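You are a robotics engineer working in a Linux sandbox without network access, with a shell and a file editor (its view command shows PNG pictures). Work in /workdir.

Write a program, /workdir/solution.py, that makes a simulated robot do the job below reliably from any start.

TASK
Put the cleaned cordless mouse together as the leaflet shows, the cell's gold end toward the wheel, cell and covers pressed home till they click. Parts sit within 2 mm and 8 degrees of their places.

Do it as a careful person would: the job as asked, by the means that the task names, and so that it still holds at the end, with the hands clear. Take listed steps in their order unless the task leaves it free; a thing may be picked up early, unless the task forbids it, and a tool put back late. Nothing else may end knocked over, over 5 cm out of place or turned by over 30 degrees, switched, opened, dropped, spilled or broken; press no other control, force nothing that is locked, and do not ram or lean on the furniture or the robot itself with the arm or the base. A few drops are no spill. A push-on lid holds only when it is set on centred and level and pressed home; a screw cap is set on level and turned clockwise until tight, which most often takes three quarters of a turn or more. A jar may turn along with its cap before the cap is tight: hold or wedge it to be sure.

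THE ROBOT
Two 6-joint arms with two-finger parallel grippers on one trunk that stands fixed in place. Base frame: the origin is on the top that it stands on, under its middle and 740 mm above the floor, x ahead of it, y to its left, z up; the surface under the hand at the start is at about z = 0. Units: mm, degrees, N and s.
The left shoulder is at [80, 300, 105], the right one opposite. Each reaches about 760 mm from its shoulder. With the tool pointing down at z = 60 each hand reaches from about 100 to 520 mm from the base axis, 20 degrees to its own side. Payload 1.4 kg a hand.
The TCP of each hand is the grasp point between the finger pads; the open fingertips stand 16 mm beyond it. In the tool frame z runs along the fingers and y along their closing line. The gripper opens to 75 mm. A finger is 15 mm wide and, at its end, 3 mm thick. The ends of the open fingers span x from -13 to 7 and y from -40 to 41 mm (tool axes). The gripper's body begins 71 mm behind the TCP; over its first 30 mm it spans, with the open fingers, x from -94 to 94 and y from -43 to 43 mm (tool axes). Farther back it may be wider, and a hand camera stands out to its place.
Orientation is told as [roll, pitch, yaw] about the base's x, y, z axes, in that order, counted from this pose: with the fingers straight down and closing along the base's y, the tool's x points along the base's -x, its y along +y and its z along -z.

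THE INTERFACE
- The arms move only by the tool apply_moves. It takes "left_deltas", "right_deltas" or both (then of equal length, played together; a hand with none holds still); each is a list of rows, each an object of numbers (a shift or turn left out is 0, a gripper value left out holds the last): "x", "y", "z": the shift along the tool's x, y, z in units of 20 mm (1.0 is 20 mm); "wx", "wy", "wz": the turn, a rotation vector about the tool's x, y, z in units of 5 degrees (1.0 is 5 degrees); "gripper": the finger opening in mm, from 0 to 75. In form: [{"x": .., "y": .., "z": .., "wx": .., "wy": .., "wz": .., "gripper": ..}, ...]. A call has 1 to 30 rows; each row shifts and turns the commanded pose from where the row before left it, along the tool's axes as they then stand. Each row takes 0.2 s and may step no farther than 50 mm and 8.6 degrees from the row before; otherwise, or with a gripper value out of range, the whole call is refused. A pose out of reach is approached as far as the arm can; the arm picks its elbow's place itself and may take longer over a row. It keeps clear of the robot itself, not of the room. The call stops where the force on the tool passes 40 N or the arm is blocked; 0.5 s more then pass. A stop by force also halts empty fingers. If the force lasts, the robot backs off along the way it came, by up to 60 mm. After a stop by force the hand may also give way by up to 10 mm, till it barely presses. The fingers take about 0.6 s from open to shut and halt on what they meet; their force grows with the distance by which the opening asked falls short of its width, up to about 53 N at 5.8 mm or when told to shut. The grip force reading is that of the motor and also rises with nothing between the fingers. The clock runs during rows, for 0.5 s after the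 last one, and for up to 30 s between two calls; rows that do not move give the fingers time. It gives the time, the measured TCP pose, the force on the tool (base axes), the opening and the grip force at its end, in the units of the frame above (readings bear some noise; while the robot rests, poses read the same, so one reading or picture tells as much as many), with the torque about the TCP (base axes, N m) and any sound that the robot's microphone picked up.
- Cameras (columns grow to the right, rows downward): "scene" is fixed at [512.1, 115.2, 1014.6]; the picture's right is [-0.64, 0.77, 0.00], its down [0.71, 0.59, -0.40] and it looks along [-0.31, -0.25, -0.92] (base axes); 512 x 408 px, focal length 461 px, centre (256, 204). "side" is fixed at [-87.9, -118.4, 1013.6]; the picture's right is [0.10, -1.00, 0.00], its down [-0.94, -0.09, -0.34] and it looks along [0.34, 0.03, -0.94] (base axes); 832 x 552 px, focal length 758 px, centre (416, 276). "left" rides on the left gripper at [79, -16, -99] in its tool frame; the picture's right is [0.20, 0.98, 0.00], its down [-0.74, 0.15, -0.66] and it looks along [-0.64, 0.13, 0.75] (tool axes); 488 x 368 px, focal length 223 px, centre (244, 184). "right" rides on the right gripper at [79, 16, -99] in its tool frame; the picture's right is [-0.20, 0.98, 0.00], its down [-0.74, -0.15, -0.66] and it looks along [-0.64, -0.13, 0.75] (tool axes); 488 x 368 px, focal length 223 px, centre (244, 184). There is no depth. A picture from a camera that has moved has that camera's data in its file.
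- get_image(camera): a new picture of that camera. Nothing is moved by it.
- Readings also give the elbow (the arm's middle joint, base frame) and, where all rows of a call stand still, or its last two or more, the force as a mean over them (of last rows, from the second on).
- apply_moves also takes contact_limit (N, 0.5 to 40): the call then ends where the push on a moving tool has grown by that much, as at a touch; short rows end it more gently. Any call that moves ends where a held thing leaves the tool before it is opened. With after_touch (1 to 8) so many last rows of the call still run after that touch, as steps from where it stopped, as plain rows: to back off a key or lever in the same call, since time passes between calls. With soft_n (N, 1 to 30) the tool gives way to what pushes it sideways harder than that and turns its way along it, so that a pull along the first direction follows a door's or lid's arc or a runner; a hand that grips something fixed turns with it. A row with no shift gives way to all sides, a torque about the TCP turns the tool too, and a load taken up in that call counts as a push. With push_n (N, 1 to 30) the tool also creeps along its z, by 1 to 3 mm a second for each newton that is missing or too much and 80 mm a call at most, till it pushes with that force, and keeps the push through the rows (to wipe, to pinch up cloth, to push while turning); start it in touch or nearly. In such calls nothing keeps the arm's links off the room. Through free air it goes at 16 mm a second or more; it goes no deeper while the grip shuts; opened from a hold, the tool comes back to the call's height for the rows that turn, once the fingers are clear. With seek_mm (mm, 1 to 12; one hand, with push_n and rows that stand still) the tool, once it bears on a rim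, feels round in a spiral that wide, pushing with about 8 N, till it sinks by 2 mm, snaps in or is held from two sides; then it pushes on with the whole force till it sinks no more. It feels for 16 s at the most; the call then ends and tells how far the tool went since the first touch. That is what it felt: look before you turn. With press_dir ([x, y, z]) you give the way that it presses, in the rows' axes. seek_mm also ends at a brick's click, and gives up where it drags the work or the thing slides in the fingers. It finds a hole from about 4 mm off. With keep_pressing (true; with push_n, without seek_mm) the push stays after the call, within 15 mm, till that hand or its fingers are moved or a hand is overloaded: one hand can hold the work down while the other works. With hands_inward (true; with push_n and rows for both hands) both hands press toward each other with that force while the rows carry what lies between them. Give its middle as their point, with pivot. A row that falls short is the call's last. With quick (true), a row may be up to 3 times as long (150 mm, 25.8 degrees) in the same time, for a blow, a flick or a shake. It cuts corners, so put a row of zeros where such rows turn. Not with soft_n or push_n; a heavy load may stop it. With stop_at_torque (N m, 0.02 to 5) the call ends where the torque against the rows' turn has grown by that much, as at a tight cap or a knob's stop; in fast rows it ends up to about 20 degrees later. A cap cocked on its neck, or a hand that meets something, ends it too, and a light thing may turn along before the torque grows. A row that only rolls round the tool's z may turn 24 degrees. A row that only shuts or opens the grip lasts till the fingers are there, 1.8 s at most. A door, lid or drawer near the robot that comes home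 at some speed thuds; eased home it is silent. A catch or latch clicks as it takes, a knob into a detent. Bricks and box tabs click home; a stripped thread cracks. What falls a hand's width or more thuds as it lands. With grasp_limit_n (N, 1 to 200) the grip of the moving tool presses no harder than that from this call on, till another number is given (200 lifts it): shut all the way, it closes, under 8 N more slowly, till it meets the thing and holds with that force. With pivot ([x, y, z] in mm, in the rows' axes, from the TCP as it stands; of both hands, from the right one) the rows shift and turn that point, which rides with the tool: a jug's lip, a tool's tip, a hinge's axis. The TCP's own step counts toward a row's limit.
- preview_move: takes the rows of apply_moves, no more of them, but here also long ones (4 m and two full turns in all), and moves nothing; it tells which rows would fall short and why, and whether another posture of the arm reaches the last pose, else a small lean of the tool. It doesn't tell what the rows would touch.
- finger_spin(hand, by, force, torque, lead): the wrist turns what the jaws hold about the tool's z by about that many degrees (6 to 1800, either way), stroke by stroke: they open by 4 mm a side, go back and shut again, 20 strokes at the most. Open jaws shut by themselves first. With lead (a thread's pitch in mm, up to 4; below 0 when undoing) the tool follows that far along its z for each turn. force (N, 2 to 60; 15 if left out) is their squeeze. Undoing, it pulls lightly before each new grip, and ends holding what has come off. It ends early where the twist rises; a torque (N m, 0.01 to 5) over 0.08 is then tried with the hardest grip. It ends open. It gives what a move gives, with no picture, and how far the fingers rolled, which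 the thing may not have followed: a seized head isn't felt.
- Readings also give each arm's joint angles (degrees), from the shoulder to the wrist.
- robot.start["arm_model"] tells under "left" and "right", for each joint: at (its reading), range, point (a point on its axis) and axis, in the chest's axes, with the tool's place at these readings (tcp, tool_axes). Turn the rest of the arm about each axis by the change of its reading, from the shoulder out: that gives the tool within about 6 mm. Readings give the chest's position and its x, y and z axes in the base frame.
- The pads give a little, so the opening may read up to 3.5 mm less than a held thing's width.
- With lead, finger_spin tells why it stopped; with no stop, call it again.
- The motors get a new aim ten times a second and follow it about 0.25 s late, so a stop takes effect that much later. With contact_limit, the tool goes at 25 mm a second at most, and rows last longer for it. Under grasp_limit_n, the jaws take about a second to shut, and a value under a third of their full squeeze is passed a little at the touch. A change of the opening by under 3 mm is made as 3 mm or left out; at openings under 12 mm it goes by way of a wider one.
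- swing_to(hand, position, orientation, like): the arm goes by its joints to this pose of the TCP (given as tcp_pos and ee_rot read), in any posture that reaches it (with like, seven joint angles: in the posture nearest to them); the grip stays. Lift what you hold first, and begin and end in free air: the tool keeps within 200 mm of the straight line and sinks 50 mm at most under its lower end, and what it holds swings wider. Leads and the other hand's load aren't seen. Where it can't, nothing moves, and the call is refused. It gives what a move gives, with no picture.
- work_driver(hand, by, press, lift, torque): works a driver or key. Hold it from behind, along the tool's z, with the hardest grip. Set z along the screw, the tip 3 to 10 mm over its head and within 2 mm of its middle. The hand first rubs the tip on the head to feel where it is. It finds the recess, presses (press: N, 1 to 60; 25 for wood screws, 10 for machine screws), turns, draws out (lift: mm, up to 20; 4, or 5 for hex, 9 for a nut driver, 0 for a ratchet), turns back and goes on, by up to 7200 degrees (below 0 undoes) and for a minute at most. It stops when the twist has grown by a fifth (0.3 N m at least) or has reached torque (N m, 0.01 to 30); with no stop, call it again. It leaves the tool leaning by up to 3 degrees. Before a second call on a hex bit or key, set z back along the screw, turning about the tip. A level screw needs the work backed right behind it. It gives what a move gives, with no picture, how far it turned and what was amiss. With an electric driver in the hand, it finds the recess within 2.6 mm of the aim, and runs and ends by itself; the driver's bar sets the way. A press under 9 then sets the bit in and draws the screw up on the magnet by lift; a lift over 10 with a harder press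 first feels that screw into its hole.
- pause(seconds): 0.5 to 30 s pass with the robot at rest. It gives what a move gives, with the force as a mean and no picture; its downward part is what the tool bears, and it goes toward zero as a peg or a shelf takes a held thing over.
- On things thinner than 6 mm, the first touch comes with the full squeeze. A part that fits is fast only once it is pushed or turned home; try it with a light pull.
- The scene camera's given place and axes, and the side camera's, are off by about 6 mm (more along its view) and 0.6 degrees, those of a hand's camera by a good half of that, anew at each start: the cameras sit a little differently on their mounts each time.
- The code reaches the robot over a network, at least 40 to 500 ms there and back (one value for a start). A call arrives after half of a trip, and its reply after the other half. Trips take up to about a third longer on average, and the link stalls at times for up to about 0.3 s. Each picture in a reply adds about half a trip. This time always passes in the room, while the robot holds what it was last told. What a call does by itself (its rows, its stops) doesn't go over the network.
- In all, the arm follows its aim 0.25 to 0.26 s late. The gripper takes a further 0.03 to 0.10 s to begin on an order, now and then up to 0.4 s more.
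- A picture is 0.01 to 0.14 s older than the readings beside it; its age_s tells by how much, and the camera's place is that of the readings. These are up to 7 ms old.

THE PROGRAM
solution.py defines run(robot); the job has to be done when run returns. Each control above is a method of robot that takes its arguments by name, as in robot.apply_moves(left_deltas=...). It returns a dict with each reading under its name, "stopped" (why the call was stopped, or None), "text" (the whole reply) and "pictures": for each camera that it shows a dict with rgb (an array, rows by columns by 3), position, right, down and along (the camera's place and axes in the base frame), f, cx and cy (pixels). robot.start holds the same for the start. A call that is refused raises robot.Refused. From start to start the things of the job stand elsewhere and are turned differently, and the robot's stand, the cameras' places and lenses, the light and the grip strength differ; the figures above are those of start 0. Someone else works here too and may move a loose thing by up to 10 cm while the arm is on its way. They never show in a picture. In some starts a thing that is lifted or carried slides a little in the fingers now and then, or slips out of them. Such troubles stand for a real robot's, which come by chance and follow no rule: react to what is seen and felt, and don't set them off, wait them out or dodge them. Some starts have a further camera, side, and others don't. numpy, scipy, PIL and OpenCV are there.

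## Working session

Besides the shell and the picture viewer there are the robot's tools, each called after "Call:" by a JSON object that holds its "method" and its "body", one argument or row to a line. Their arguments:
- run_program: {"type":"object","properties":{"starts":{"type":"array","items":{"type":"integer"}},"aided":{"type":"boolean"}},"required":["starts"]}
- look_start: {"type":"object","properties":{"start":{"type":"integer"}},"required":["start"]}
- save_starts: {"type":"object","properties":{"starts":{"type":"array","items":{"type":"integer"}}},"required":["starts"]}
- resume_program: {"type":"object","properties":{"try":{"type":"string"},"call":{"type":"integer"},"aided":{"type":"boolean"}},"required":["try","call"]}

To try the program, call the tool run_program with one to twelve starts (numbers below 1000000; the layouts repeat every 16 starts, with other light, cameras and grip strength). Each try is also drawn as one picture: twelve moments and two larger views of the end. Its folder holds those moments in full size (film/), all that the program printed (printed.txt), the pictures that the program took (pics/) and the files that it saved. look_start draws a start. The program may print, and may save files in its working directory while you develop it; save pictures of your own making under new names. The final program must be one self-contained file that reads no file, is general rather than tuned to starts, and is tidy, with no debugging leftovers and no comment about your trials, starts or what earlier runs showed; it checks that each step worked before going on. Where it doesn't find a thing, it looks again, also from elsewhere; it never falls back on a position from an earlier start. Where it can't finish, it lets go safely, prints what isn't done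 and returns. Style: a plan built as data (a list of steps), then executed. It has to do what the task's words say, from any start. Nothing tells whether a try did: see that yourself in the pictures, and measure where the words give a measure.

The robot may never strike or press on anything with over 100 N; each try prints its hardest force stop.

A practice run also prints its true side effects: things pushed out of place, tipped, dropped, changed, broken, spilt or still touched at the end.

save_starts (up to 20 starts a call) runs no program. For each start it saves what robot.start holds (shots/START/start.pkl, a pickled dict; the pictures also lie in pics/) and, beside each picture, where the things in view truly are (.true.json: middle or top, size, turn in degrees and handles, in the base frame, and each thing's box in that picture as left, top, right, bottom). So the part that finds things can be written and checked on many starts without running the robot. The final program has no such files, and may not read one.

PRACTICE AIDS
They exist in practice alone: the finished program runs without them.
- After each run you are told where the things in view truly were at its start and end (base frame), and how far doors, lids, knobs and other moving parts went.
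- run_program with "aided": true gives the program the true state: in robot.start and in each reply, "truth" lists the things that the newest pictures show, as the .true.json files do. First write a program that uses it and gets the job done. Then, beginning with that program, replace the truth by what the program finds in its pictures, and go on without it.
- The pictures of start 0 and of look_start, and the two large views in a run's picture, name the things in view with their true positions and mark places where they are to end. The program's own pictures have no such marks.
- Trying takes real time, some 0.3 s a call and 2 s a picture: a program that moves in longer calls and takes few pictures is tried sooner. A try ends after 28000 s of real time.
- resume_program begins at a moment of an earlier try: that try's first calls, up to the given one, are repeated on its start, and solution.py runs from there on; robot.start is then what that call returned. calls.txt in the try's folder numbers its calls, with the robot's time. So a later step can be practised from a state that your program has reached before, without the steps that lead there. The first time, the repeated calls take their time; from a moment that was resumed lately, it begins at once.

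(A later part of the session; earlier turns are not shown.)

```bash
cd /workdir/dev; cat p5_job.py p9_dev.py
```

```text
# ---------------------------------------------------------------- the job

HOVER = 45          # height over a grip or a seat at which the hand arrives
CRUISE = 88         # height of the tool on its way across the table
REGRIP = 60         # the effort that it is worth to save setting a thing down and taking it anew
PITCHES = (0, 10, -10, 19, -19, 27, -27, 34, -34)
NUDGES = (0, 1.5, -1.5, 3, -3)      # offsets along the mouse with which a part is offered, one after the other


def hold(point, side, pitch):
    """The tool's pose in a part's frame, with the fingertips at a point, the camera toward the
    part's nose (side 1) or tail (-1), and the hand tipped about the fingers' closing line."""
    slope = np.sin(np.radians(pitch))
    return (shift(*point) @ flat(0, 12 * slope * side, 5.5 * abs(slope), -90 * side)
            @ DOWN @ turn(y=pitch) @ shift(*-FINGERTIPS))


def levelled(place):
    return flat(*place[:3, 3], yaw_of(place))


def nearby(place, other):
    off = gap(levelled(place), levelled(other))
    return length(off[:2]) < 28 and abs(off[5]) < 18


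class Bench:
    """The two arms, and what is known about the things on the table."""

    def __init__(self, robot):
        self.robot = robot
        self.arms = [Arm(robot, side) for side in ('left', 'right')]
        self.ways = list(itertools.product(self.arms, (1, -1), PITCHES))
        self.barred = set()                    # (part, way) for which the robot refused to come to the seat
        self.places = {}                       # where the loose parts and the mouse were last seen
        self.fitted = {BOTTOM: np.eye(4)}      # the parts in the mouse, with their poses in the shell
        self.mouse = BOTTOM
        self.leaflet = find_leaflet(Shot(robot.start['pictures']['scene']))
        self.taken = np.zeros((0, 2))          # points of the table on which something lies

    # ---- getting about

    def effort(self, arm, tool):
        """How awkward it is for an arm to come down to a pose of the tool; infinite if it cannot."""
        low = arm.solve(tool)
        high = arm.solve(shift(z=HOVER) @ tool, low) if arm.margin(low) > 3 else None
        margin = min(arm.margin(low), arm.margin(high))
        if margin < 3:
            return np.inf
        room, own = np.minimum(arm.clearance(low, self.leaflet), arm.clearance(high, self.leaflet))
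        if room < 8 or own < -15:
            return np.inf
        return 2 * max(0, 13 - margin) + max(0, 30 - room) / 2 + max(0, 25 - own) + max(0, low[1] - 30) / 5

    def routes(self, arm, goal):
        """Joint paths to a pose that keep clear of the room, the directest first."""
        def raised(joints):
            tool = arm.tool_at(joints)
            for lift in np.arange(max(CRUISE - tool[2, 3], 0), 0, -10):
                higher = arm.solve(shift(z=lift) @ tool, joints)
                if arm.margin(higher) > 1:
                    return higher
            return joints

        def leg(start, end):
            tools = [arm.tool_at(start + (end - start) * share) for share in np.linspace(0, 1, 5)]
            steps = sum(max(length(gap(a, b)[:3]) / 28, length(gap(a, b)[3:]) / 5) for a, b in zip(tools, tools[1:]))
            shares = np.linspace(0, np.pi, int(steps) + 4)[1:]
            return [start + (end - start) * (1 - np.cos(share)) / 2 for share in shares] if steps > 0.05 else []

        end = arm.solve(goal)
        if arm.margin(end) < 0:
            return
        first, last = raised(arm.joints), raised(end)
        folded = [arm.solve(flat(*arm.points[0, :2], 0, 0) @ flat(radius, 0, 110, 0) @ DOWN) for radius in (250, 330)]
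        detours = [[]] + [[np.r_[heading, middle[1:5], roll] for heading, roll in stops] for middle in folded
                          for stops in ([(last[0], last[5])], [(first[0], first[5]), (last[0], last[5])],
                                        [(first[0], first[5]), (0, first[5]), (0, last[5]), (last[0], last[5])])]
        least = min(12, *(arm.clearance(joints, self.leaflet)[0] - 1 for joints in (arm.joints, end)))
        for detour in detours:
            stops = [arm.joints, first, *detour, last, end]
            path = sum((leg(a, b) for a, b in zip(stops, stops[1:])), []) + [end]
            if all(arm.clearance(joints, self.leaflet)[0] > least for joints in path):
                yield path

    def travel(self, arm, goal, height=HOVER, opening=None):
        """Takes one hand to some height over a pose, with the other arm out of its way.
        Gives False if there is no way there, or none from there down to the pose."""
        for other in self.arms:
            if other is not arm:
                self.park(other)
        for path in self.routes(arm, shift(z=height) @ goal):
            low = arm.solve(goal, path[-1])
            if arm.margin(low) > 0 and arm.allows(path + [low]):
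                arm.follow(path, opening)
                return True
        return False

    def park(self, arm):
        if arm.parked:
            return
        for path in self.routes(arm, flat(*arm.points[0, :2], 0, 85 * arm.outward) @ shift(230, 0, 120) @ DOWN):
            if arm.allows(path):
                arm.follow(path)
                arm.parked = True
                return
        raise Trouble(f'the {arm.side} arm finds no way to its rest')

    # ---- looking

    def loose(self):
        return [part for part in PARTS if part not in self.fitted]

    def survey(self):
        """Finds the free table, and the things whose place is not known, in a picture of the whole scene."""
        for arm in self.arms:
            self.park(arm)
        shot = Shot(self.robot.get_image(camera='scene')['pictures']['scene'])
        self.leaflet = find_leaflet(shot) or self.leaflet
        grid = lattice(WORK_X[::2], WORK_Y[::2], [6])[:, :, 0]
        self.taken = grid[shot.read(1 - shot.occupied, grid) < 0.4][:, :2]
        if self.leaflet:
            shot.hide(self.leaflet)
        for part in [self.mouse] + self.loose():
            if part not in self.places:
                score, body = shot.find(part, shot.spots(part, 6))
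                note('survey', part.name, score, body and body.pose, shot=shot, bodies=[body])
                if score > 0.6:
                    self.places[part] = flat(*body.pose[:2, 3], part.rest, yaw_of(body.pose))

    def locate(self, part):
        if part not in self.places:
            self.survey()
        if part not in self.places:
            raise Trouble(f'the {part.name} was not found')
        return self.places[part]

    def level(self, arm, part, *bodies):
        """The first body lies flat on the table, so any tilt that it shows is the hand's own."""
        if bodies[0].fit > 0.5:
            axis = bodies[0].pose[:3, 2 if part.spin is None else part.spin]
            share = 1 if part.spin is None else -0.6 * axis[2]
            arm.learn(share * np.degrees(np.cross(axis, (0, 0, 1))), bodies)

    def spot(self, arm, part):
        """Looks for a part with a hand's camera, first where it is thought to be. Gives its body."""
        expected = self.places.pop(part)
        for lift in (0, 60):
            if lift:
                arm.rise(lift)
            shot = arm.look()
            score, body = shot.best(part, [expected @ turn(z=yaw) for yaw in (-15, -7, 0, 7, 15)], 30)
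            if score < 0.7:
                score, body = max((score, body), shot.find(part, shot.spots(part, 4)), key=lambda match: match[0])
            note('spot', part.name, score, body and body.fit, body and body.pose, shot=shot, bodies=[body])
            if score > 0.58 and body.fit > 0.4:
                self.level(arm, part, body)
                if part.spin is None and nearby(expected, body.pose):
                    arm.learn((0, 0, 0.6 * wrap(yaw_of(expected) - yaw_of(body.pose))), [body])
                self.places[part] = flat(*body.pose[:2, 3], part.rest, yaw_of(body.pose))
                return body
        raise Trouble(f'the {part.name} is not where it was seen')

    def track(self, arm, part, body):
        """The body of a part on the table once more, after a short move of the hand."""
        shot = arm.look()
        body = Body(part.model, levelled(body.pose), part.spread(3, 3, 4, 1.5, 1.5, 3))
        body.expected = body.pose
        score = shot.slide(body, 8)
        shot.fit([body])
        note('track', part.name, score, body.fit, untwist(inverse(body.expected) @ body.pose), shot=shot, bodies=[body])
        if body.fit < 0.25 or score < 0.45:
            self.places.pop(part)
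            raise Trouble(f'the {part.name} was lost from view')
        self.level(arm, part, body)
        return body

    def feel(self, arm, *behind):
        """Measures how the part lies in the fingers; it may have slid or swung about their closing line."""
        part, shot = arm.held, arm.look(False)
        shot.blockers += behind
        if arm.opening < part.width - 4.5:
            arm.held = None
            raise Trouble(f'the {part.name} slipped out')
        score, best = 0, None
        for swings in ([0], [-12, 12, -25, 25, -40, 40, -55, 55, -70, 70, -85, 85] * (part is not WHEEL)):
            for swing in swings if score < 0.68 else []:
                place = arm.tool @ shift(z=12) @ turn(y=swing) @ shift(z=-12) @ arm.in_hand
                body = Body(part.model, place, part.spread(1, 3, 3, 6, 2, 3), place)
                shot.slide(body, 8, behind)
                shot.fit([body])
                score, best = max((score, best), (shot.rate(body, behind) - abs(swing) / 1000, body),
                                  key=lambda match: match[0])
        note('feel', score, best.fit, untwist(inverse(arm.tool @ arm.in_hand) @ best.pose), shot=shot, bodies=[best])
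        if score < 0.45:
            if part is WHEEL:
                return
            raise Trouble(f'the {part.name} lies badly in the fingers')
        arm.in_hand = inverse(arm.tool) @ best.pose
        off = untwist(inverse(arm.in_hand) @ inverse(arm.grip))
        if length(off[:3]) > 7 or abs(off[3]) > 14:
            raise Trouble(f'the {part.name} has slid in the fingers')

    def watch(self, arm, mouse, touching=False):
        """Measures the mouse and the part in the fingers in one picture. Gives the mouse's body."""
        part, shot = arm.held, arm.look(False)
        held = Body(part.model, arm.tool @ arm.in_hand, part.spread(0.5, 1, 1, 2 + 3 * touching, 1, 1.5))
        mouse = Body(mouse.model, levelled(mouse.pose), np.array([2, 2, 2, 1, 1, 1.5]))
        held.expected, mouse.expected = held.pose, mouse.pose
        a = shot.slide(held, 3, [mouse])
        b = shot.slide(mouse, 8, [held])
        shot.fit([mouse, held])
        note('watch', (b, a), (mouse.fit, held.fit), untwist(inverse(mouse.expected) @ mouse.pose), untwist(inverse(held.expected) @ held.pose), shot=shot, bodies=[mouse, held])
        if mouse.fit < 0.3:
            self.places.pop(self.mouse)
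            raise Trouble('the mouse was lost from view')
        if not touching:
            self.level(arm, self.mouse, mouse, held)
        arm.in_hand = inverse(arm.tool) @ held.pose
        self.places[self.mouse] = flat(*mouse.pose[:2, 3], 0, yaw_of(mouse.pose))
        if held.fit < 0.45 and part is not WHEEL or arm.opening < part.width - 4.5:
            self.feel(arm, mouse)
        return mouse

    # ---- choosing grips

    def efforts(self, part, places, ways=None):
        """For each way to hold a part, the effort of holding it at the easiest of these places."""
        ways = self.ways if ways is None else ways
        return {way: min(self.effort(way[0], place @ hold(part.grip, *way[1:])) for place in places) for way in ways}

    def picking(self, part):
        return {way: effort + abs(way[2]) / 3 for way, effort in self.efforts(part, [self.locate(part)]).items()}

    def placing(self, part, mouse):
        """For each way to hold a part, the effort of fitting it so into a mouse that lies there."""
        ways = [way for way in self.ways if abs(way[2] - part.pitch / 2) < 16 and (part, way) not in self.barred]
        return {way: effort + abs(way[2] - part.pitch) * 1.3 + max(0, -part.view * way[1])
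                for way, effort in self.efforts(part, [mouse @ seat for seat in self.seats(part)], ways).items()}

    @staticmethod
    def seats(part):
        return [shift(*part.seat)] + [flat(*part.seat, 180)] * (part is WHEEL)

    def free_places(self, part, yaws):
        """Poses on the free table between the arms, with a cost for the lack of room round each."""
        rim = part.model.points[ConvexHull(part.model.points[:, :2]).vertices]
        rim = np.vstack([rim, rim / 2, (0, 0, 0)])
        tree = cKDTree(np.vstack([self.others(part), (0, 0)]))
        for x, y, yaw in itertools.product(range(170, 360, 20), range(-160, 161, 20), yaws):
            place = flat(x, y, part.rest, yaw)
            room = tree.query(apply(place, rim)[:, :2])[0].min()
            if room > 18:
                yield 2 * max(0, 42 - room) + length(place[:2, 3] - (210, 0)) / 10, place

    def others(self, part):
        """The points of the table that are taken by other things than this part."""
        if part not in self.places:
            return self.taken
        return self.taken[length(self.taken - self.places[part][:2, 3]) > 1.4 * part.radius + 18]

    # ---- taking up and setting down

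    def take(self, part, costs):
        """Takes a part up from the table in the cheapest way that the robot allows.
        Gives that way, or None if the part turns out to lie elsewhere."""
        place = self.locate(part)
        for way in sorted((way for way in costs if costs[way] < np.inf), key=costs.get)[:8]:
            arm, grip = way[0], hold(part.grip, *way[1:])
            if self.travel(arm, place @ grip, HOVER + 10, min(75, part.width + 22)):
                break
        else:
            raise Trouble(f'no hand reaches the {part.name}')
        note('take', part.name, arm.side, *way[1:], costs[way])
        others = self.others(part)
        body = self.spot(arm, part)
        if not nearby(place, body.pose):
            self.taken = others
            return None
        for height, tolerance in ((part.top - part.grip[2] + 8, (2.5, 2.5, 4, 3, 3, 3)),
                                  (0, (1.3, 1.3, 1.1, 2.5, 2.5, 2.5))):
            for attempt in range(4):
                goal = shift(z=height) @ levelled(body.pose) @ grip
                note('near', gap(arm.tool, goal))
                if attempt and (abs(gap(arm.tool, goal)) < 1.3 * np.array(tolerance)).all():
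                    break
                height += arm.settle(goal, tolerance)
                body = self.track(arm, part, body)
        if height > 4:
            arm.rise(HOVER)
            raise Trouble(f'the fingers do not get down round the {part.name}')
        offset = (inverse(levelled(body.pose)) @ arm.tool @ inverse(grip))[:3, 3]
        arm.fingers(0, part.squeeze)
        note('gripped', arm.opening, arm.skew)
        self.places.pop(part)
        arm.held, arm.grip, arm.in_hand = part, grip, inverse(grip) @ shift(0, -offset[1], -offset[2])
        if not part.width - 4.5 < arm.opening < part.width + 2.5:
            self.let_go(arm)
            raise Trouble(f'the grip on the {part.name} failed')
        self.taken = others
        arm.rise(HOVER - 15)
        self.feel(arm)
        return way

    def let_go(self, arm):
        part, arm.held = arm.held, None
        arm.fingers(min(75, part.width + 13))
        arm.rise(HOVER - 5)

    def set_down(self, arm, places):
        """Puts what the hand holds on the table, at the first of these poses that it can reach."""
        part = arm.held
        swing = untwist(arm.grip @ arm.in_hand)[3]
        lie = turn(x=swing - np.clip(swing, -20, 20))
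        lie = shift(z=-apply(lie, part.model.points)[:, 2].min() - part.rest) @ lie
        goals = ((place, place @ lie @ inverse(arm.in_hand)) for place in places)
        for place, goal in itertools.islice((pair for pair in goals if self.effort(arm, pair[1]) < 40), 8):
            if self.travel(arm, goal, 25):
                arm.follow(arm.line(shift(z=-6) @ goal, 3), touching=True)
                arm.play([arm.joints])
                self.places[part] = place
                self.taken = np.vstack([self.taken, apply(place, part.model.points)[:, :2]])
                self.let_go(arm)
                return
        raise Trouble(f'there is no place for the {part.name}')

    def move(self, part, places):
        """Lays a part at one of these poses, the first that some grip allows."""
        for _ in range(3):
            picking = {way: effort for way, effort in self.picking(part).items() if effort < np.inf}
            ways = sorted(picking, key=picking.get)[:10]
            costs = {}
            for rank, place in enumerate(places):
                for way, effort in self.efforts(part, [place], ways).items():
                    costs[way] = min(costs.get(way, np.inf), picking[way] + effort + rank)
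                if min(costs.values(), default=0) < rank + 15:
                    break
            way = self.take(part, costs)
            if way:
                return self.set_down(way[0], places)
        raise Trouble(f'the {part.name} does not lie still')

    def bring(self, part):
        """Takes a part with a grip in which it can be fitted, laying it otherwise first if need be."""
        for _ in range(4):
            picking, placing = self.picking(part), self.placing(part, self.locate(self.mouse))
            costs = {way: picking[way] + placing[way] + 2 * way[0].parked for way in placing}
            best = min(placing, key=placing.get)
            note('bring', part.name, min(costs.values()), placing[best])
            if placing[best] == np.inf:
                self.set_out(self.mouse)
            elif min(costs.values()) > placing[best] + REGRIP:
                spots = sorted(self.free_places(part, range(0, 360, 30)), key=lambda spot: spot[0])[:240]
                self.move(part, [place for _, place in spots if self.efforts(part, [place], [best])[best] < 8])
            else:
                way = self.take(part, costs)
                if way:
                    return way
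        raise Trouble(f'there is no grip in which the {part.name} can be fitted')

    # ---- putting a part in

    def carry(self, way):
        """Takes the held part over its seat. Gives the mouse's body and the seat."""
        arm, part = way[0], way[0].held
        for _ in range(3):
            place = self.places[self.mouse]
            seat = min(self.seats(part), key=lambda seat: self.effort(arm, place @ seat @ inverse(arm.in_hand)))
            goal = place @ seat @ inverse(arm.in_hand)
            if self.effort(arm, goal) == np.inf or not self.travel(arm, goal):
                self.barred.add((part, way))
                raise Trouble(f'the {part.name} needs another grip')
            mouse = self.spot(arm, self.mouse)
            self.feel(arm, mouse)
            if nearby(place, mouse.pose):
                return mouse, seat
            self.barred.clear()
        raise Trouble('the mouse does not lie still')

    def error(self, arm, mouse, seat):
        return untwist(inverse(mouse.pose) @ arm.tool @ arm.in_hand @ inverse(seat) @ shift(*seat[:3, 3])) - np.r_[seat[:3, 3], 0, 0, 0]

    def insert(self, arm, mouse, seat, nudge):
        """Lowers the held part into its seat, station by station. Gives the mouse's body and whether
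        the part went home."""
        part, clicks = arm.held, arm.clicks
        for number, (offset, height, tolerance) in enumerate(part.way_in):
            if number:
                arm.rise(height - self.error(arm, mouse, seat)[2])
                mouse = self.watch(arm, mouse)
            for attempt in range(6):
                goal = levelled(mouse.pose) @ shift(0, offset + nudge, height) @ seat
                off = gap(arm.tool @ arm.in_hand, goal)
                note('station', height, off)
                if (attempt or number) and length(off[:2]) < tolerance * (1 + attempt / 8) and abs(off[2]) < 2.5 and length(off[3:]) < 2.5:
                    break
                arm.settle(goal @ inverse(arm.in_hand), (0.55 * tolerance, 0.55 * tolerance, 1.5, 1.2, 1.2, 0.9))
                mouse = self.watch(arm, mouse)
        arm.follow(arm.line(shift(*off[:2], off[2] - height - 4) @ arm.tool, 2), touching=True)
        for force in (0, 9, 17, 27) if part.clicks else (0,):
            if force:
                arm.lean(force)
            else:
                arm.play([arm.joints])
            if arm.clicks > clicks:
                note('clicked', force)
                return mouse, True
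            mouse = self.watch(arm, mouse, touching=True)
            off = self.error(arm, mouse, seat)
            note('down', force, off)
            if off[2] > (7 if part.clicks else 3.5) or length(off[:2]) > 3.5 or length(off[3:]) > 8:
                return mouse, False
        return mouse, off[2] < 4 and length(off[:2]) < 2.5 and length(off[3:]) < 6

    def press(self, arm, part, mouse, seat):
        """Presses a part that lies in its seat home with the shut fingers. Gives whether it clicked."""
        clicks = arm.clicks
        arm.fingers(0, 15)
        over = hold((0, part.grip[1] / 2, part.top + 9), *arm.grip_way[1:2], 0)
        for _ in range(2):
            arm.settle(levelled(mouse.pose) @ seat @ over, (0.8, 0.8, 2, 2, 2, 4))
            mouse, _ = self.check(arm, part, mouse, seat)
        arm.follow(arm.line(shift(z=-11) @ levelled(mouse.pose) @ seat @ over, 2), touching=True)
        for force in (9, 17, 27):
            if arm.clicks == clicks:
                arm.lean(force)
        note('pressed', arm.clicks - clicks)
        arm.rise(HOVER - 15)
        return arm.clicks > clicks

    def check(self, arm, part, mouse, seat):
        """Measures a part that has been let go in the mouse. Gives the mouse's body and how far the
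        part is off its seat."""
        shot = arm.look()
        mouse = Body(mouse.model, levelled(mouse.pose), np.array([3, 3, 3, 1.5, 1.5, 2]))
        shot.slide(mouse, 8, [Body(part.model, mouse.pose @ seat)])
        body = Body(part.model, mouse.pose @ seat, part.spread(1.5, 1.5, 1.5, 4, 4, 4))
        shot.fit([mouse, body])
        off = untwist(inverse(mouse.pose @ seat) @ body.pose)
        note('check', off, mouse.fit, body.fit, shot.slide(body, 0, [mouse]), shot=shot, bodies=[mouse, body])
        return mouse, off

    def add(self, part, mouse, seat):
        """From now on the part counts to the mouse."""
        self.fitted[part] = seat
        self.places.pop(self.mouse)
        pieces = sum((moved(each.model.pieces, place) for each, place in self.fitted.items()), [])
        self.mouse = replace(BOTTOM, name='mouse', model=Model(pieces))
        self.places[self.mouse] = flat(*mouse.pose[:2, 3], 0, yaw_of(mouse.pose))

    # ---- the steps

    def set_out(self, mouse):
        """Lays the shell where the hands can work on it, unless it lies well enough."""
        def awkwardness(place):
            return sum(min(40, max(self.effort(arm, place @ hold((0, y, 16), side, 0)) for y in (-22, 30)))
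                       for arm in self.arms for side in (1, -1))

        def toil(place):
            return sum(min(effort + min(picking[way], REGRIP) for way, effort in self.placing(part, place).items())
                       for part, picking in pickings.items())

        present = self.locate(mouse)
        self.barred.clear()
        pickings = {part: self.picking(part) for part in self.loose() if part in self.places}
        spots = sorted(self.free_places(mouse, range(45, 136, 15)), key=lambda spot: spot[0])[:60]
        spots = sorted(((cost + awkwardness(place), place) for cost, place in spots), key=lambda spot: spot[0])
        spots = [(cost, place @ turn(z=yaw)) for cost, place in spots for yaw in (0, 180)]
        best = sorted(((cost / 2 + toil(place), place) for cost, place in spots[:6]), key=lambda spot: spot[0])
        note('set out', toil(present), best)
        if not best or toil(present) < best[0][0] + REGRIP / 2:
            return
        self.move(mouse, [place for _, place in best + spots[6:]])

    def fit(self, part):
        """Puts a part into its seat in the mouse, and presses it home if it is one that clicks."""
        way = self.bring(part)
        arm = way[0]
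        mouse, seat = self.carry(way)
        clicks, arm.grip_way = arm.clicks, way
        for nudge in NUDGES:
            mouse, home = self.insert(arm, mouse, seat, nudge)
            if home:
                self.let_go(arm)
                mouse, off = self.check(arm, part, mouse, seat)
                if part.clicks and arm.clicks == clicks and not self.press(arm, part, mouse, seat):
                    raise Fatal('no click')
                return self.add(part, mouse, seat)
            arm.rise(max(8, part.way_in[0][1] + 4 - self.error(arm, mouse, seat)[2]))
            mouse = self.watch(arm, mouse)
            self.feel(arm, mouse)
        raise Trouble(f'the {part.name} does not go home')

    def free_hands(self):
        """Puts down whatever a hand holds, on the free table near it."""
        for arm in self.arms:
            if arm.held and arm.opening < arm.held.width - 4.5:
                arm.held = None
            if arm.held:
                here = levelled(arm.tool @ arm.in_hand)
                arm.rise(max(0, 70 - arm.tool[2, 3]))
                spots = sorted(self.free_places(arm.held, yaw_of(here) + np.array([0, 40, -40, 80, -80])),
                               key=lambda spot: spot[0] + length(gap(here, spot[1])) / 10)
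                self.set_down(arm, [place for _, place in spots])


PLAN = [(Bench.set_out, BOTTOM), (Bench.fit, BOARD), (Bench.fit, WHEEL), (Bench.fit, CELL),
        (Bench.fit, BUTTON_COVER), (Bench.fit, PALM_COVER)]


def run(robot):
    bench = Bench(robot)
    for arm in bench.arms:
        arm.calibrate(robot.start['pictures'][arm.side])
    for step, part in PLAN:
        for attempt in range(4):
            try:
                bench.free_hands()
                step(bench, part)
                break
            except Trouble as trouble:
                note('TROUBLE', trouble)
                if 'left the tool' in str(trouble) or 'slipped out' in str(trouble):
                    raise Fatal(f'{part.name}: {trouble}')
        else:
            print('not done', part.name)
            break
    bench.free_hands()
    for arm in bench.arms:
        bench.park(arm)




# ---- development only
import pickle, time, traceback
CALLS, NOTES = [], []
def _fmt(a):
    if isinstance(a, np.ndarray) and a.shape == (4, 4): return f'<{a[0,3]:.1f} {a[1,3]:.1f} {a[2,3]:.1f} yaw {yaw_of(a):.1f} tilt {tilt_of(a):.1f}>'
    if isinstance(a, np.ndarray): return '[' + ' '.join(f'{x:.1f}' for x in a.ravel()) + ']'
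    if isinstance(a, (float, np.floating)): return f'{a:.2f}'
    if isinstance(a, (tuple, list)): return '(' + ' '.join(map(_fmt, a)) + ')'
    return str(a)
def note(*args, shot=None, bodies=()):
    text = f'{len(CALLS)} ' + ' '.join(map(_fmt, args))
    entry = dict(text=text, call=len(CALLS), kind=args[0])
    if shot is not None:
        pic = max([i for i, c in enumerate(CALLS) if c[0] == 'get_image'], default=None)
        pack = lambda bs: [(b.model.pieces, b.pose.copy(), b.spread, b.expected) for b in bs if b is not None]
        entry.update(pic=pic, camera=shot.camera, blockers=pack(shot.blockers), bodies=pack(bodies))
    NOTES.append(entry)
class Recorder:
    def __init__(self, robot): self._r = robot; self.start = robot.start; self.Refused = robot.Refused
    def __getattr__(self, name):
        def call(**kw):
            try: reply = getattr(self._r, name)(**kw)
            except self._r.Refused as e:
                CALLS.append((name, kw, ('refused', str(e)))); raise
            CALLS.append((name, kw, reply)); return reply
        return call
class Fatal(Exception): pass
_run = run
def run(robot):
    t = time.process_time()
    try: _run(Recorder(robot))
    except Fatal as e: note('FATAL', e); print('FATAL', e)
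    except Exception: note('CRASH', traceback.format_exc()); print(traceback.format_exc()[-600:])
    note('cpu', time.process_time() - t)
    open('notes.txt', 'w').write('\n'.join(n['text'] for n in NOTES) + '\n')
    pickle.dump((robot.start, CALLS, NOTES), open('log.pkl', 'wb'))
```

```bash
cd /workdir/dev; cat g_scan.py; echo ------; cat g_fit2.py; echo -----; cat g_load.py; echo ----; cat show.py; echo ----; cat t_plan.py; echo ---; cat t_mount.py; nproc
```

```text
from g_load import *
import g_fit2 as G
x0=np.load('/workdir/w/x.npy')
def frames(arm,j):
    tool,p,a=arm.chain(j)
    f1=flat(*arm.points[0,:2],0,0)@turn(z=j[0])
    up=unit(p[2]-p[1]); y=f1[:3,1]; f2=pose(np.c_[np.cross(y,up),y,up],p[1])
    M=np.diag([1,arm.outward,1,1.])
    return np.array([[inverse(M@f@M)@M@tool@M for f in (flat(*arm.points[0,:2],0,0),f1,f2,np.eye(4))]])
def own(arm,j,op):
    x=x0.copy(); h=x[:G.nh].reshape(-1,4); h[14:18,1]-=np.sign(h[14:18,1])*(75-op)/2
    D=G.dist(x,frames(arm,j))[0][0]; return D.min(),np.unravel_index(D.argmin(),D.shape)
arms={s:Arm(r,s) for s in('left','right')}
def scan(name,side,x,y,z,yaw,op,offs=(0,20,-20,45,-45,70,-70,90),rolls=(0,)):
    arm=arms[side]; print(name)
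    for off in offs:
      for roll in rolls:
        best=[]
        for sd in (1,-1):
            row=[]
            for pitch in (-40,-30,-20,-10,0,10,20,30,35,40):
                t=flat(x,y,z,yaw+off-90*sd)@turn(x=roll*sd)@DOWN@turn(y=pitch)@shift(*-FINGERTIPS); j=arm.solve(t)
                if arm.margin(j)>1:
                    c,w=own(arm,j,op); row.append((round(c),sd,pitch,round(arm.margin(j)),int(w[0]),int(w[1])))
            best+=sorted(row)[::-1][:2]
        print('  off',off,'roll',roll,sorted(best)[::-1][:3])
if __name__=='__main__':
    scan('L10 cell','left',139,321,4,174,30,(0,20,-20,45,-45)); scan('L10 cell ends','left',139,321,4,174,62,(90,70,110))
    scan('L12 cell','left',162,260,4,-97,30,(0,20,-20)); scan('L12 cell ends','left',162,260,4,-97,62,(90,))
    scan('L4 board','left',167,295,11,85,30,(0,20,-20,90))
    scan('L11 board','right',120,-230,11,-122,30,(0,20,-20,90))
    scan('96 board','right',124,-252,11,-108,30,(0,20,-20,90))
    scan('L2 cell','right',49,-79,4,7,30,(0,20,-20)); scan('L2 cell','left',49,-79,4,7,30,(0,20,-20)); scan('L2 cell ends','right',49,-79,4,7,62,(90,))
    scan('L2 palm','right',171+13,-345-8,7,-121,70,(0,20,-20)); scan('L11 palm','right',167+10,-375-11,7,-140,70,(0,20,-20))
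------
import numpy as np,pickle,sys
from scipy.optimize import least_squares
np.set_printoptions(precision=0,suppress=True,linewidth=200)
RB,RF,ispole=pickle.load(open('/workdir/w/rel.pkl','rb'))
H=np.array([(82,-16,-108,30),(82,10,-108,25),(50,0,-130,25),(15,0,-90,25),(15,25,-85,18),(15,-25,-85,18),(-8,50,-62,14),(-8,-50,-62,14),(-70,50,-65,14),(-70,-50,-65,14),(-80,0,-90,20),(-44,0,-125,35),(-44,0,-185,40),(-85,0,-166,35),(0,39,10,6),(0,-39,10,6),(-12,44,-20,12),(-12,-44,-20,12),(-30,-50,-45,12),(-30,50,-45,12)],float)
# frame, centre, half sizes, rounding
O=np.array([(0,0,0,30,36,100,30,10),(0,0,0,30,20,20,20,18),(1,15,0,90,25,30,25,15),(2,0,0,130,20,20,130,12),(3,0,0,0,10,10,5,40),(3,-15,0,300,15,15,300,10)],float)
fr=O[:,0].astype(int); nh=H.size
def dist(x,Rl):
    h=x[:nh].reshape(-1,4); o=x[nh:].reshape(-1,7)
    P=(np.einsum('nfij,kj->nfki',Rl[:,:,:3,:3],h[:,:3])+Rl[:,:,None,:3,3])[:,fr]
    q=P-o[None,:,None,:3]; d=abs(q)-o[None,:,None,3:6]; dp=np.maximum(d,0); n=np.linalg.norm(dp,axis=-1)
    D=n+np.minimum(d.max(-1),0)-o[None,:,None,6]-h[:,3]
    g=np.where(n[...,None]>0,dp/np.maximum(n,1e-9)[...,None],d==d.max(-1,keepdims=True))
    return D,g,np.sign(q)
def val(x,Rl,T):
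    D,g,s=dist(x,Rl); m=D.min((1,2),keepdims=True); w=np.exp(-(D-m)/T); w/=w.sum((1,2),keepdims=True)
    v=(w*D).sum((1,2)); gs=g*s*w[...,None]
    Jh=np.concatenate([np.einsum('noki,noij->nkj',gs,Rl[:,fr,:3,:3]),-w.sum(1)[...,None]],-1)
    Jo=np.concatenate([-gs.sum(2),-(g*w[...,None]).sum(2),-w.sum(2)[...,None]],-1)
    return v,np.c_[Jh.reshape(len(v),-1),Jo.reshape(len(v),-1)],w
def solve(x0,x=None,Ts=(6,4,3,2,1,.5,.2),lam=.02):
    x=x0.copy() if x is None else x
    for T in Ts:
        for it in range(12):
            v,J,w=val(x,RB,T); wt=1/(1+(v/max(3*T,3))**2)
            J[:,nh:]*=((x[nh:].reshape(-1,7)>0)|(np.arange(7)<3)|(np.arange(7)==6)).ravel(); A=J.T@(J*wt[:,None])+(lam+3)*np.eye(len(x)); x=x-np.linalg.solve(A,J.T@(wt*v)+lam*(x-x0))
            o=x[nh:].reshape(-1,7); o[:,3:6]=np.maximum(o[:,3:6],0)
    v,J,w=val(x,RB,.01); return x,v,w
if __name__=='__main__':
    x,v,w=solve(np.r_[H.ravel(),O[:,1:].ravel()])
    print(np.percentile(v[~ispole],[1,5,25,50,75,95,99]),np.percentile(v[ispole],[1,5,25,50,75,95,99]))
    print(np.c_[x[:nh].reshape(-1,4),w.sum(0).T]); print(x[nh:].reshape(-1,7)); np.save('/workdir/w/x.npy',x)
-----
from show import *
import re,collections
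exec(open('p4_arm.py').read())
class R: pass
r=R(); r.start=pickle.load(open('/workdir/shots/4/start.pkl','rb'))
S=[]; C=collections.Counter()
for f in glob.glob('/workdir/runs/01[56]_*/guard.pkl'):
    model,chest,data=pickle.load(open(f,'rb')); r.start['arm_model']=model; r.start['chest position']=chest
    arm=Arm(r,data[0][0])
    for side,pole,path,text in data:
        m=re.search(r'\(row (\d+): ([^;]*); short by ([\d.]+) mm and ([\d.]+)',text)
        if not m: C[text[:40]]+=1; S.append((arm,pole,path[9:],len(path)-9,0,'free')); continue
        k=int(m[1])-1; C[m[2]]+=1
        if k>9: S.append((arm,pole,path[9:],k-9,float(m[3]),m[2]))
        else: C['early']+=1
if __name__=='__main__':
    print(C); print(arm.side,arm.points,arm.axes,arm.zero)
    b=[s for s in S if 'body' in s[5]]
    print(np.percentile([s[4] for s in b],[5,25,50,75,95]))
    for pole in (0,1):
        c=np.array([s[0].clearance(s[2][s[3]],None)[1]+s[4]*.8 for s in b if s[1]==pole]); print(pole,len(c),np.percentile(c,[1,5,25,50,75,95,99]))
    tool,pts,ax=arm.chain(arm.zero); print(apply(inverse(tool),pts))
----
"""show.py RUN call,call,... [size] [out] [cols] [raw]"""
import sys
from dv import *
def load(run):
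    run=glob.glob(f'/workdir/runs/{run}*')[0]
    return pickle.load(open(run+'/log.pkl','rb'))
_m={}
def body(b):
    k=id(b[0])
    if k not in _m: _m[k]=Model(b[0])
    return Body(_m[k],b[1].copy(),b[2],b[3])
def shot_of(L,n):
    pic=list(L[1][n['pic']][2]['pictures'].values())[0]
    return Shot(pic,n['camera'],[body(b) for b in n['blockers']])
if __name__=='__main__':
    L=load(sys.argv[1]); calls=[int(x) for x in sys.argv[2].split(',')]
    size=float(sys.argv[3]) if len(sys.argv)>3 else 150; out=int(sys.argv[4]) if len(sys.argv)>4 else 400; cols=int(sys.argv[5]) if len(sys.argv)>5 else 3
    raw=len(sys.argv)>6
    ims=[]
    for n in L[2]:
        if n['call'] in calls and 'pic' in n:
            s=shot_of(L,n); bs=[body(b) for b in n['bodies']]
            if not bs: ims.append(cv2.resize(s.rgb.astype(np.uint8),(out,int(out*.75)))); continue
            at=apply(bs[-1].pose,bs[-1].model.points.mean(0))
            if raw: ims.append(draw(s,[],size,out,at=at,text=n['text'][:50]))
            ims.append(draw(s,bs,size,out,at=at,text=n['text'][:50]))
    montage(ims,cols,'/workdir/w/a.png')
----
import sys
from dv import *
exec(open('p4_arm.py').read()); 
def note(*a,**k): print(*[('<%.0f %.0f %.0f>'%(x[0,3],x[1,3],yaw_of(x)) if isinstance(x,np.ndarray) else [(round(c),round(p[0,3]),round(p[1,3]),round(yaw_of(p))) for c,p in x[:3]] if isinstance(x,list) else np.round(x) if isinstance(x,float) else x) for x in a],end=' ')
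exec(open('p5_job.py').read())
for n in eval(sys.argv[1]):
    s=pickle.load(open(f'../shots/{n}/start.pkl','rb')); T=truth(n); R=type('R',(),dict(start=s)); t0=time.time()
    B=Bench(R); pts=[]
    for t in T.values():
        if t['name']!='leaflet': pts.append(apply(flat(*t['centre'],t['yaw']),lattice(np.linspace(-.5,.5,9)*t['size'][0],np.linspace(-.5,.5,15)*t['size'][1],[0]).reshape(-1,3))[:,:2])
    B.taken=np.vstack(pts)
    for p in PARTS: t=T[TN[p.name]]; B.places[p]=flat(*t['centre'][:2],p.rest,t['yaw'])
    def move(part,places):
        picking={w:e for w,e in B.picking(part).items() if e<np.inf}; ways=sorted(picking,key=picking.get)[:10]
        for rank,pl in enumerate(places):
            c=min([picking[w]+e for w,e in B.efforts(part,[pl],ways).items()]+[np.inf])
            if c<np.inf: print('MOVE',part.name[:3],rank,round(c),end='; '); B.taken=np.vstack([B.others(part),apply(pl,part.model.points)[:,:2]]); B.places[part]=pl; return
        print('NOMOVE',part.name,len(places),len(ways),end='; ')
    B.move=move
    def take(part,costs): w=min(costs,key=costs.get); print(w[0].side[0],*w[1:],end='; '); B.taken=B.others(part); return w
    B.take=take
    print(n,end=' '); B.set_out(BOTTOM); print('%.0fs'%(time.time()-t0),end='\n     ')
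    note_=note; note=lambda *a:print(a[1][:3],'%.0f/%.0f'%a[2:],end=' ')
    for p in PARTS[1:]:
        try: B.bring(p)
        except Trouble as e: print('TROUBLE',e)
    note=note_; print('%.0fs'%(time.time()-t0))
---
from show import *
exec(open('p4_arm.py').read())
class R: pass
for run in sys.argv[1].split(','):
    L=load(run); r=R(); r.start=L[0]
    for side in ('left','right'):
        a=Arm(r,side); told=a.mount.copy(); ok=a.calibrate(L[0]['pictures'][side])
        out=[]
        for n in L[2]:
            if 'pic' in n and n['blockers'] and L[1][n['pic']][1]['camera']==side and n['kind'] in('spot','check','track') and len(n['blockers'])==1 and len(out)<4:
                pic=L[1][n['pic']][2]['pictures'][side]
                s=Shot(pic,a.mount,background=BRIGHT); m=Model(n['blockers'][0][0]); op=2*(abs(m.points[:,1]).min()-.1)
                f=Body(finger_model(op,-40),np.eye(4),np.array([3,3,3,.2,.2,.2]),np.eye(4)); s.fit([f],(5,4,3,3,3))
                out.append(f'{op:.0f}:{-f.pose[:3,3].round(1)}{f.fit:.2f}')
        print(run[-8:],side,ok,(a.mount[:3,3]-told[:3,3]).round(1),*out)
2
```

```bash
cd /workdir/dev; cat e7.py; ls ../runs | tail -30; cat ../runs/014_start101/notes.txt | cut -c1-170 | head -70
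```

```text
import pickle,re
def run(robot):
    rng=np.random.default_rng(int(abs(robot.start['left_tcp_pos'][0]*1000+robot.start['right_tcp_pos'][1]*77))%100000)
    arms=[Arm(robot,s) for s in('left','right')]
    b=Bench(robot)
    arm=arms[rng.integers(2)]; other=[a for a in arms if a is not arm][0]
    b.park(other)
    base=arm.points[0,:2]; data=[]
    while len(data)<900:
        pole=rng.random()<.3
        if pole:
            a=np.radians(rng.uniform(-110,110)); c=np.zeros(2); r0,r1=230,45
        else:
            a=np.radians(rng.uniform(-120,70)*arm.outward); c=base; r0,r1=210,35
        u=np.array([np.cos(a),np.sin(a)]); z=rng.choice([rng.uniform(12,35),rng.uniform(12,100)])
        t=rng.uniform(-5,50) if not pole else rng.uniform(-15,35); az=a+np.radians(rng.uniform(-80,80))
        R=turn(*(t*np.array([-np.sin(az),np.cos(az),0])))@turn(z=rng.uniform(0,360))@DOWN
        j=arm.solve(shift(*(c+u*r0),z)@R)
        if arm.margin(j)<1: continue
        line=[j]
        for r in np.linspace(r0,r1,20)[1:]:
            j=arm.solve(shift(*(c+u*r),z)@R,j)
            if arm.margin(j)<1: break
            line.append(j)
        if len(line)<8 or arm.clearance(line[-1],None)[1]>12 or arm.clearance(line[0],None)[1]<15: continue
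        path=[arm.joints+(line[0]-arm.joints)*k/10 for k in range(1,10)]+line
        poses=[arm.aim]+[arm.chain(j)[0] for j in path]
        try: text=robot.preview_move(**{arm.side+'_deltas':[arm.row(p,q) for p,q in zip(poses,poses[1:])]})['text']
        except robot.Refused as e: text='refused '+str(e)
        data.append((arm.side,pole,np.array(path),text))
    pickle.dump((robot.start['arm_model'],robot.start['chest position'],data),open('guard.pkl','wb'))
002_start4
003_start4
004_start4
005_start4
007_start58
008_start20
009_start4
010_start4
011_start2
012_start3
013_start17
013_start22
013_start25
013_start29
014_start101
014_start102
014_start103
014_start104
014_start105
014_start106
014_start107
014_start110
014_start111
014_start96
014_start98
014_start99
015_start2
015_start3
015_start4
5 survey bottom shell 0.87 <263.4 -116.5 -4.2 yaw 168.4 tilt 1.0>
5 survey board 0.84 <171.4 152.3 -0.4 yaw -119.6 tilt 0.5>
5 survey wheel 0.85 <230.8 40.4 11.7 yaw 38.9 tilt 0.4>
5 survey cell 0.86 <322.1 50.5 6.9 yaw -7.4 tilt 0.4>
5 survey button cover 0.89 <291.2 156.8 -2.9 yaw -72.7 tilt 0.8>
5 survey palm cover 0.89 <143.8 -71.2 -2.0 yaw -66.4 tilt 1.8>
5 set out 213.72 ((81.77 <270.0 -60.0 0.0 yaw 120.0 tilt 0.0>) (86.82 <270.0 -60.0 0.0 yaw -60.0 tilt 0.0>) (90.71 <270.0 -60.0 0.0 yaw -45.0 tilt 0.0>) (99.77 <270.0 -60
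8 take bottom shell right 1 0 0.00
9 spot bottom shell 0.82 0.87 <258.1 -143.4 1.1 yaw 165.9 tilt 3.6>
9 near [2.0 -28.6 -29.5 -1.9 2.5 -3.1]
11 track bottom shell 0.75 0.81 [0.8 0.1 0.2 0.1 -0.1 -0.4]
11 near [-1.6 0.8 0.9 0.1 0.2 -0.3]
11 near [-1.6 0.8 -23.0 0.1 0.2 -0.3]
13 track bottom shell 0.72 0.76 [2.1 -0.6 0.6 0.3 -0.2 0.1]
13 near [-0.7 1.0 1.4 -0.0 0.2 0.1]
14 gripped 52.90 [-1.8 -3.6 1.5]
16 feel 0.82 0.79 [0.2 1.0 0.9 -0.3 0.1 0.6]
22 bring board 9.68 4.35
28 take board left -1 10 9.68
29 spot board 0.87 0.95 <172.1 129.1 2.2 yaw -119.8 tilt 1.8>
29 near [-1.6 -21.5 -38.4 -0.8 -2.0 -0.4]
31 track board 0.83 0.96 [0.4 -0.1 -0.4 0.0 -0.3 0.2]
31 near [-1.3 0.0 1.5 -0.1 -0.0 0.3]
31 near [-1.3 0.0 -12.2 -0.1 -0.0 0.3]
34 track board 0.80 0.94 [0.4 0.4 0.5 0.1 -0.2 0.0]
34 near [-0.9 0.1 0.7 -0.2 0.7 0.3]
35 gripped 15.10 [1.9 0.3 0.2]
37 feel 0.84 0.96 [-0.0 -0.1 0.3 -0.7 0.3 -0.1]
41 spot bottom shell 0.81 0.92 <266.3 -66.8 8.5 yaw 120.3 tilt 2.2>
42 feel 0.76 0.91 [0.0 0.0 0.1 0.7 -0.1 -0.0]
42 station 21 [-3.8 -5.9 -17.1 -1.4 -0.2 0.1]
44 watch (0.74 0.69) (0.92 0.90) [0.2 0.7 -0.1 0.1 0.4 0.1] [-0.0 -0.0 0.1 -0.0 0.2 0.1]
44 station 21 [-0.9 0.2 0.1 -0.1 -0.1 -0.2]
46 watch (0.74 0.70) (0.90 0.85) [-0.4 -0.8 0.0 -0.0 0.1 0.1] [-0.0 -0.0 -0.0 -0.2 0.0 0.1]
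46 station 10.50 [0.8 0.7 -0.4 -0.1 0.1 -0.3]
48 watch (0.75 0.70) (0.90 0.89) [0.2 -0.8 0.8 -0.1 -0.1 0.2] [0.0 -0.0 0.0 -0.0 -0.0 -0.1]
48 station 10.50 [0.9 0.5 -0.4 -0.0 0.2 -0.3]
50 watch (0.76 0.70) (0.93 0.88) [0.2 -0.5 -0.0 -0.1 0.1 -0.0] [-0.0 -0.0 -0.0 0.0 0.0 0.0]
50 station 10.50 [0.2 0.3 -0.6 -0.1 0.2 -0.5]
53 watch (0.75 0.66) (0.91 0.83) [-0.3 1.1 -0.1 0.2 -0.0 -0.2] [0.0 -0.0 -0.1 -0.2 -0.1 0.0]
53 down 0 [0.3 0.3 0.4 -0.7 -0.1 0.6]
56 check [0.3 0.4 -0.2 -0.2 0.3 0.7] 0.94 0.84 0.77
56 bring wheel 5.59 0.65
58 take wheel left 1 10 5.59
59 spot wheel 0.77 0.87 <229.5 20.3 18.4 yaw 39.0 tilt 1.1>
59 near [-0.3 -21.9 -30.6 0.0 -0.8 -0.1]
61 track wheel 0.82 0.88 [-3.1 -0.7 0.5 -0.0 -0.6 -0.4]
61 near [-1.6 -2.2 0.4 0.2 -0.2 -0.6]
61 near [-1.6 -2.2 -14.8 0.2 -0.2 -0.6]
65 track wheel 0.79 0.88 [-0.2 -0.4 0.2 0.0 -0.1 0.2]
65 near [0.0 -1.6 0.5 0.0 -0.5 -0.1]
66 gripped 5.90 [2.7 -1.2 -0.0]
68 feel 0.81 0.75 [-0.2 0.0 -0.5 0.0 -0.7 -0.2]
71 spot mouse 0.81 0.95 <270.5 -60.0 6.0 yaw 120.5 tilt 1.3>
72 feel 0.72 0.68 [0.1 -0.4 -1.1 0.0 0.3 -0.0]
72 station 18.50 [1.8 1.7 -20.1 0.4 -1.1 0.4]
78 watch (0.72 0.66) (0.93 0.61) [-0.8 1.2 0.6 0.4 -0.4 -0.3] [-0.1 0.1 -0.2 -0.0 0.1 0.1]
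78 station 18.50 [-0.7 -1.1 0.3 0.2 0.9 -0.1]
80 watch (0.75 0.71) (0.94 0.69) [-0.1 -0.2 0.3 0.2 0.2 0.2] [0.0 -0.0 -0.0 0.0 0.2 0.3]
80 station 18.50 [0.0 0.1 0.3 0.3 0.6 -1.0]
83 watch (0.69 0.61) (0.78 0.65) [-0.5 1.4 0.1 0.1 -0.2 -0.1] [-0.0 0.0 -0.1 0.0 0.2 0.1]
83 down 0 [-1.4 0.5 1.3 -0.3 1.2 1.0]
86 check [-0.8 0.2 -0.2 -0.0 0.4 -0.3] 0.88 0.65 0.78
86 bring cell 27.11 7.70
89 take cell left 1 10 27.11
90 spot cell 0.74 0.57 <323.3 29.3 14.0 yaw -6.9 tilt 1.8>
90 near [0.0 -20.5 -29.9 1.4 -0.0 0.4]
92 track cell 0.80 0.70 [-1.4 -3.6 -2.7 0.5 -0.0 -0.6]
92 near [-2.8 -2.3 -2.6 0.6 -0.1 -0.6]
92 near [-2.8 -2.3 -21.6 0.6 -0.1 -0.6]
```

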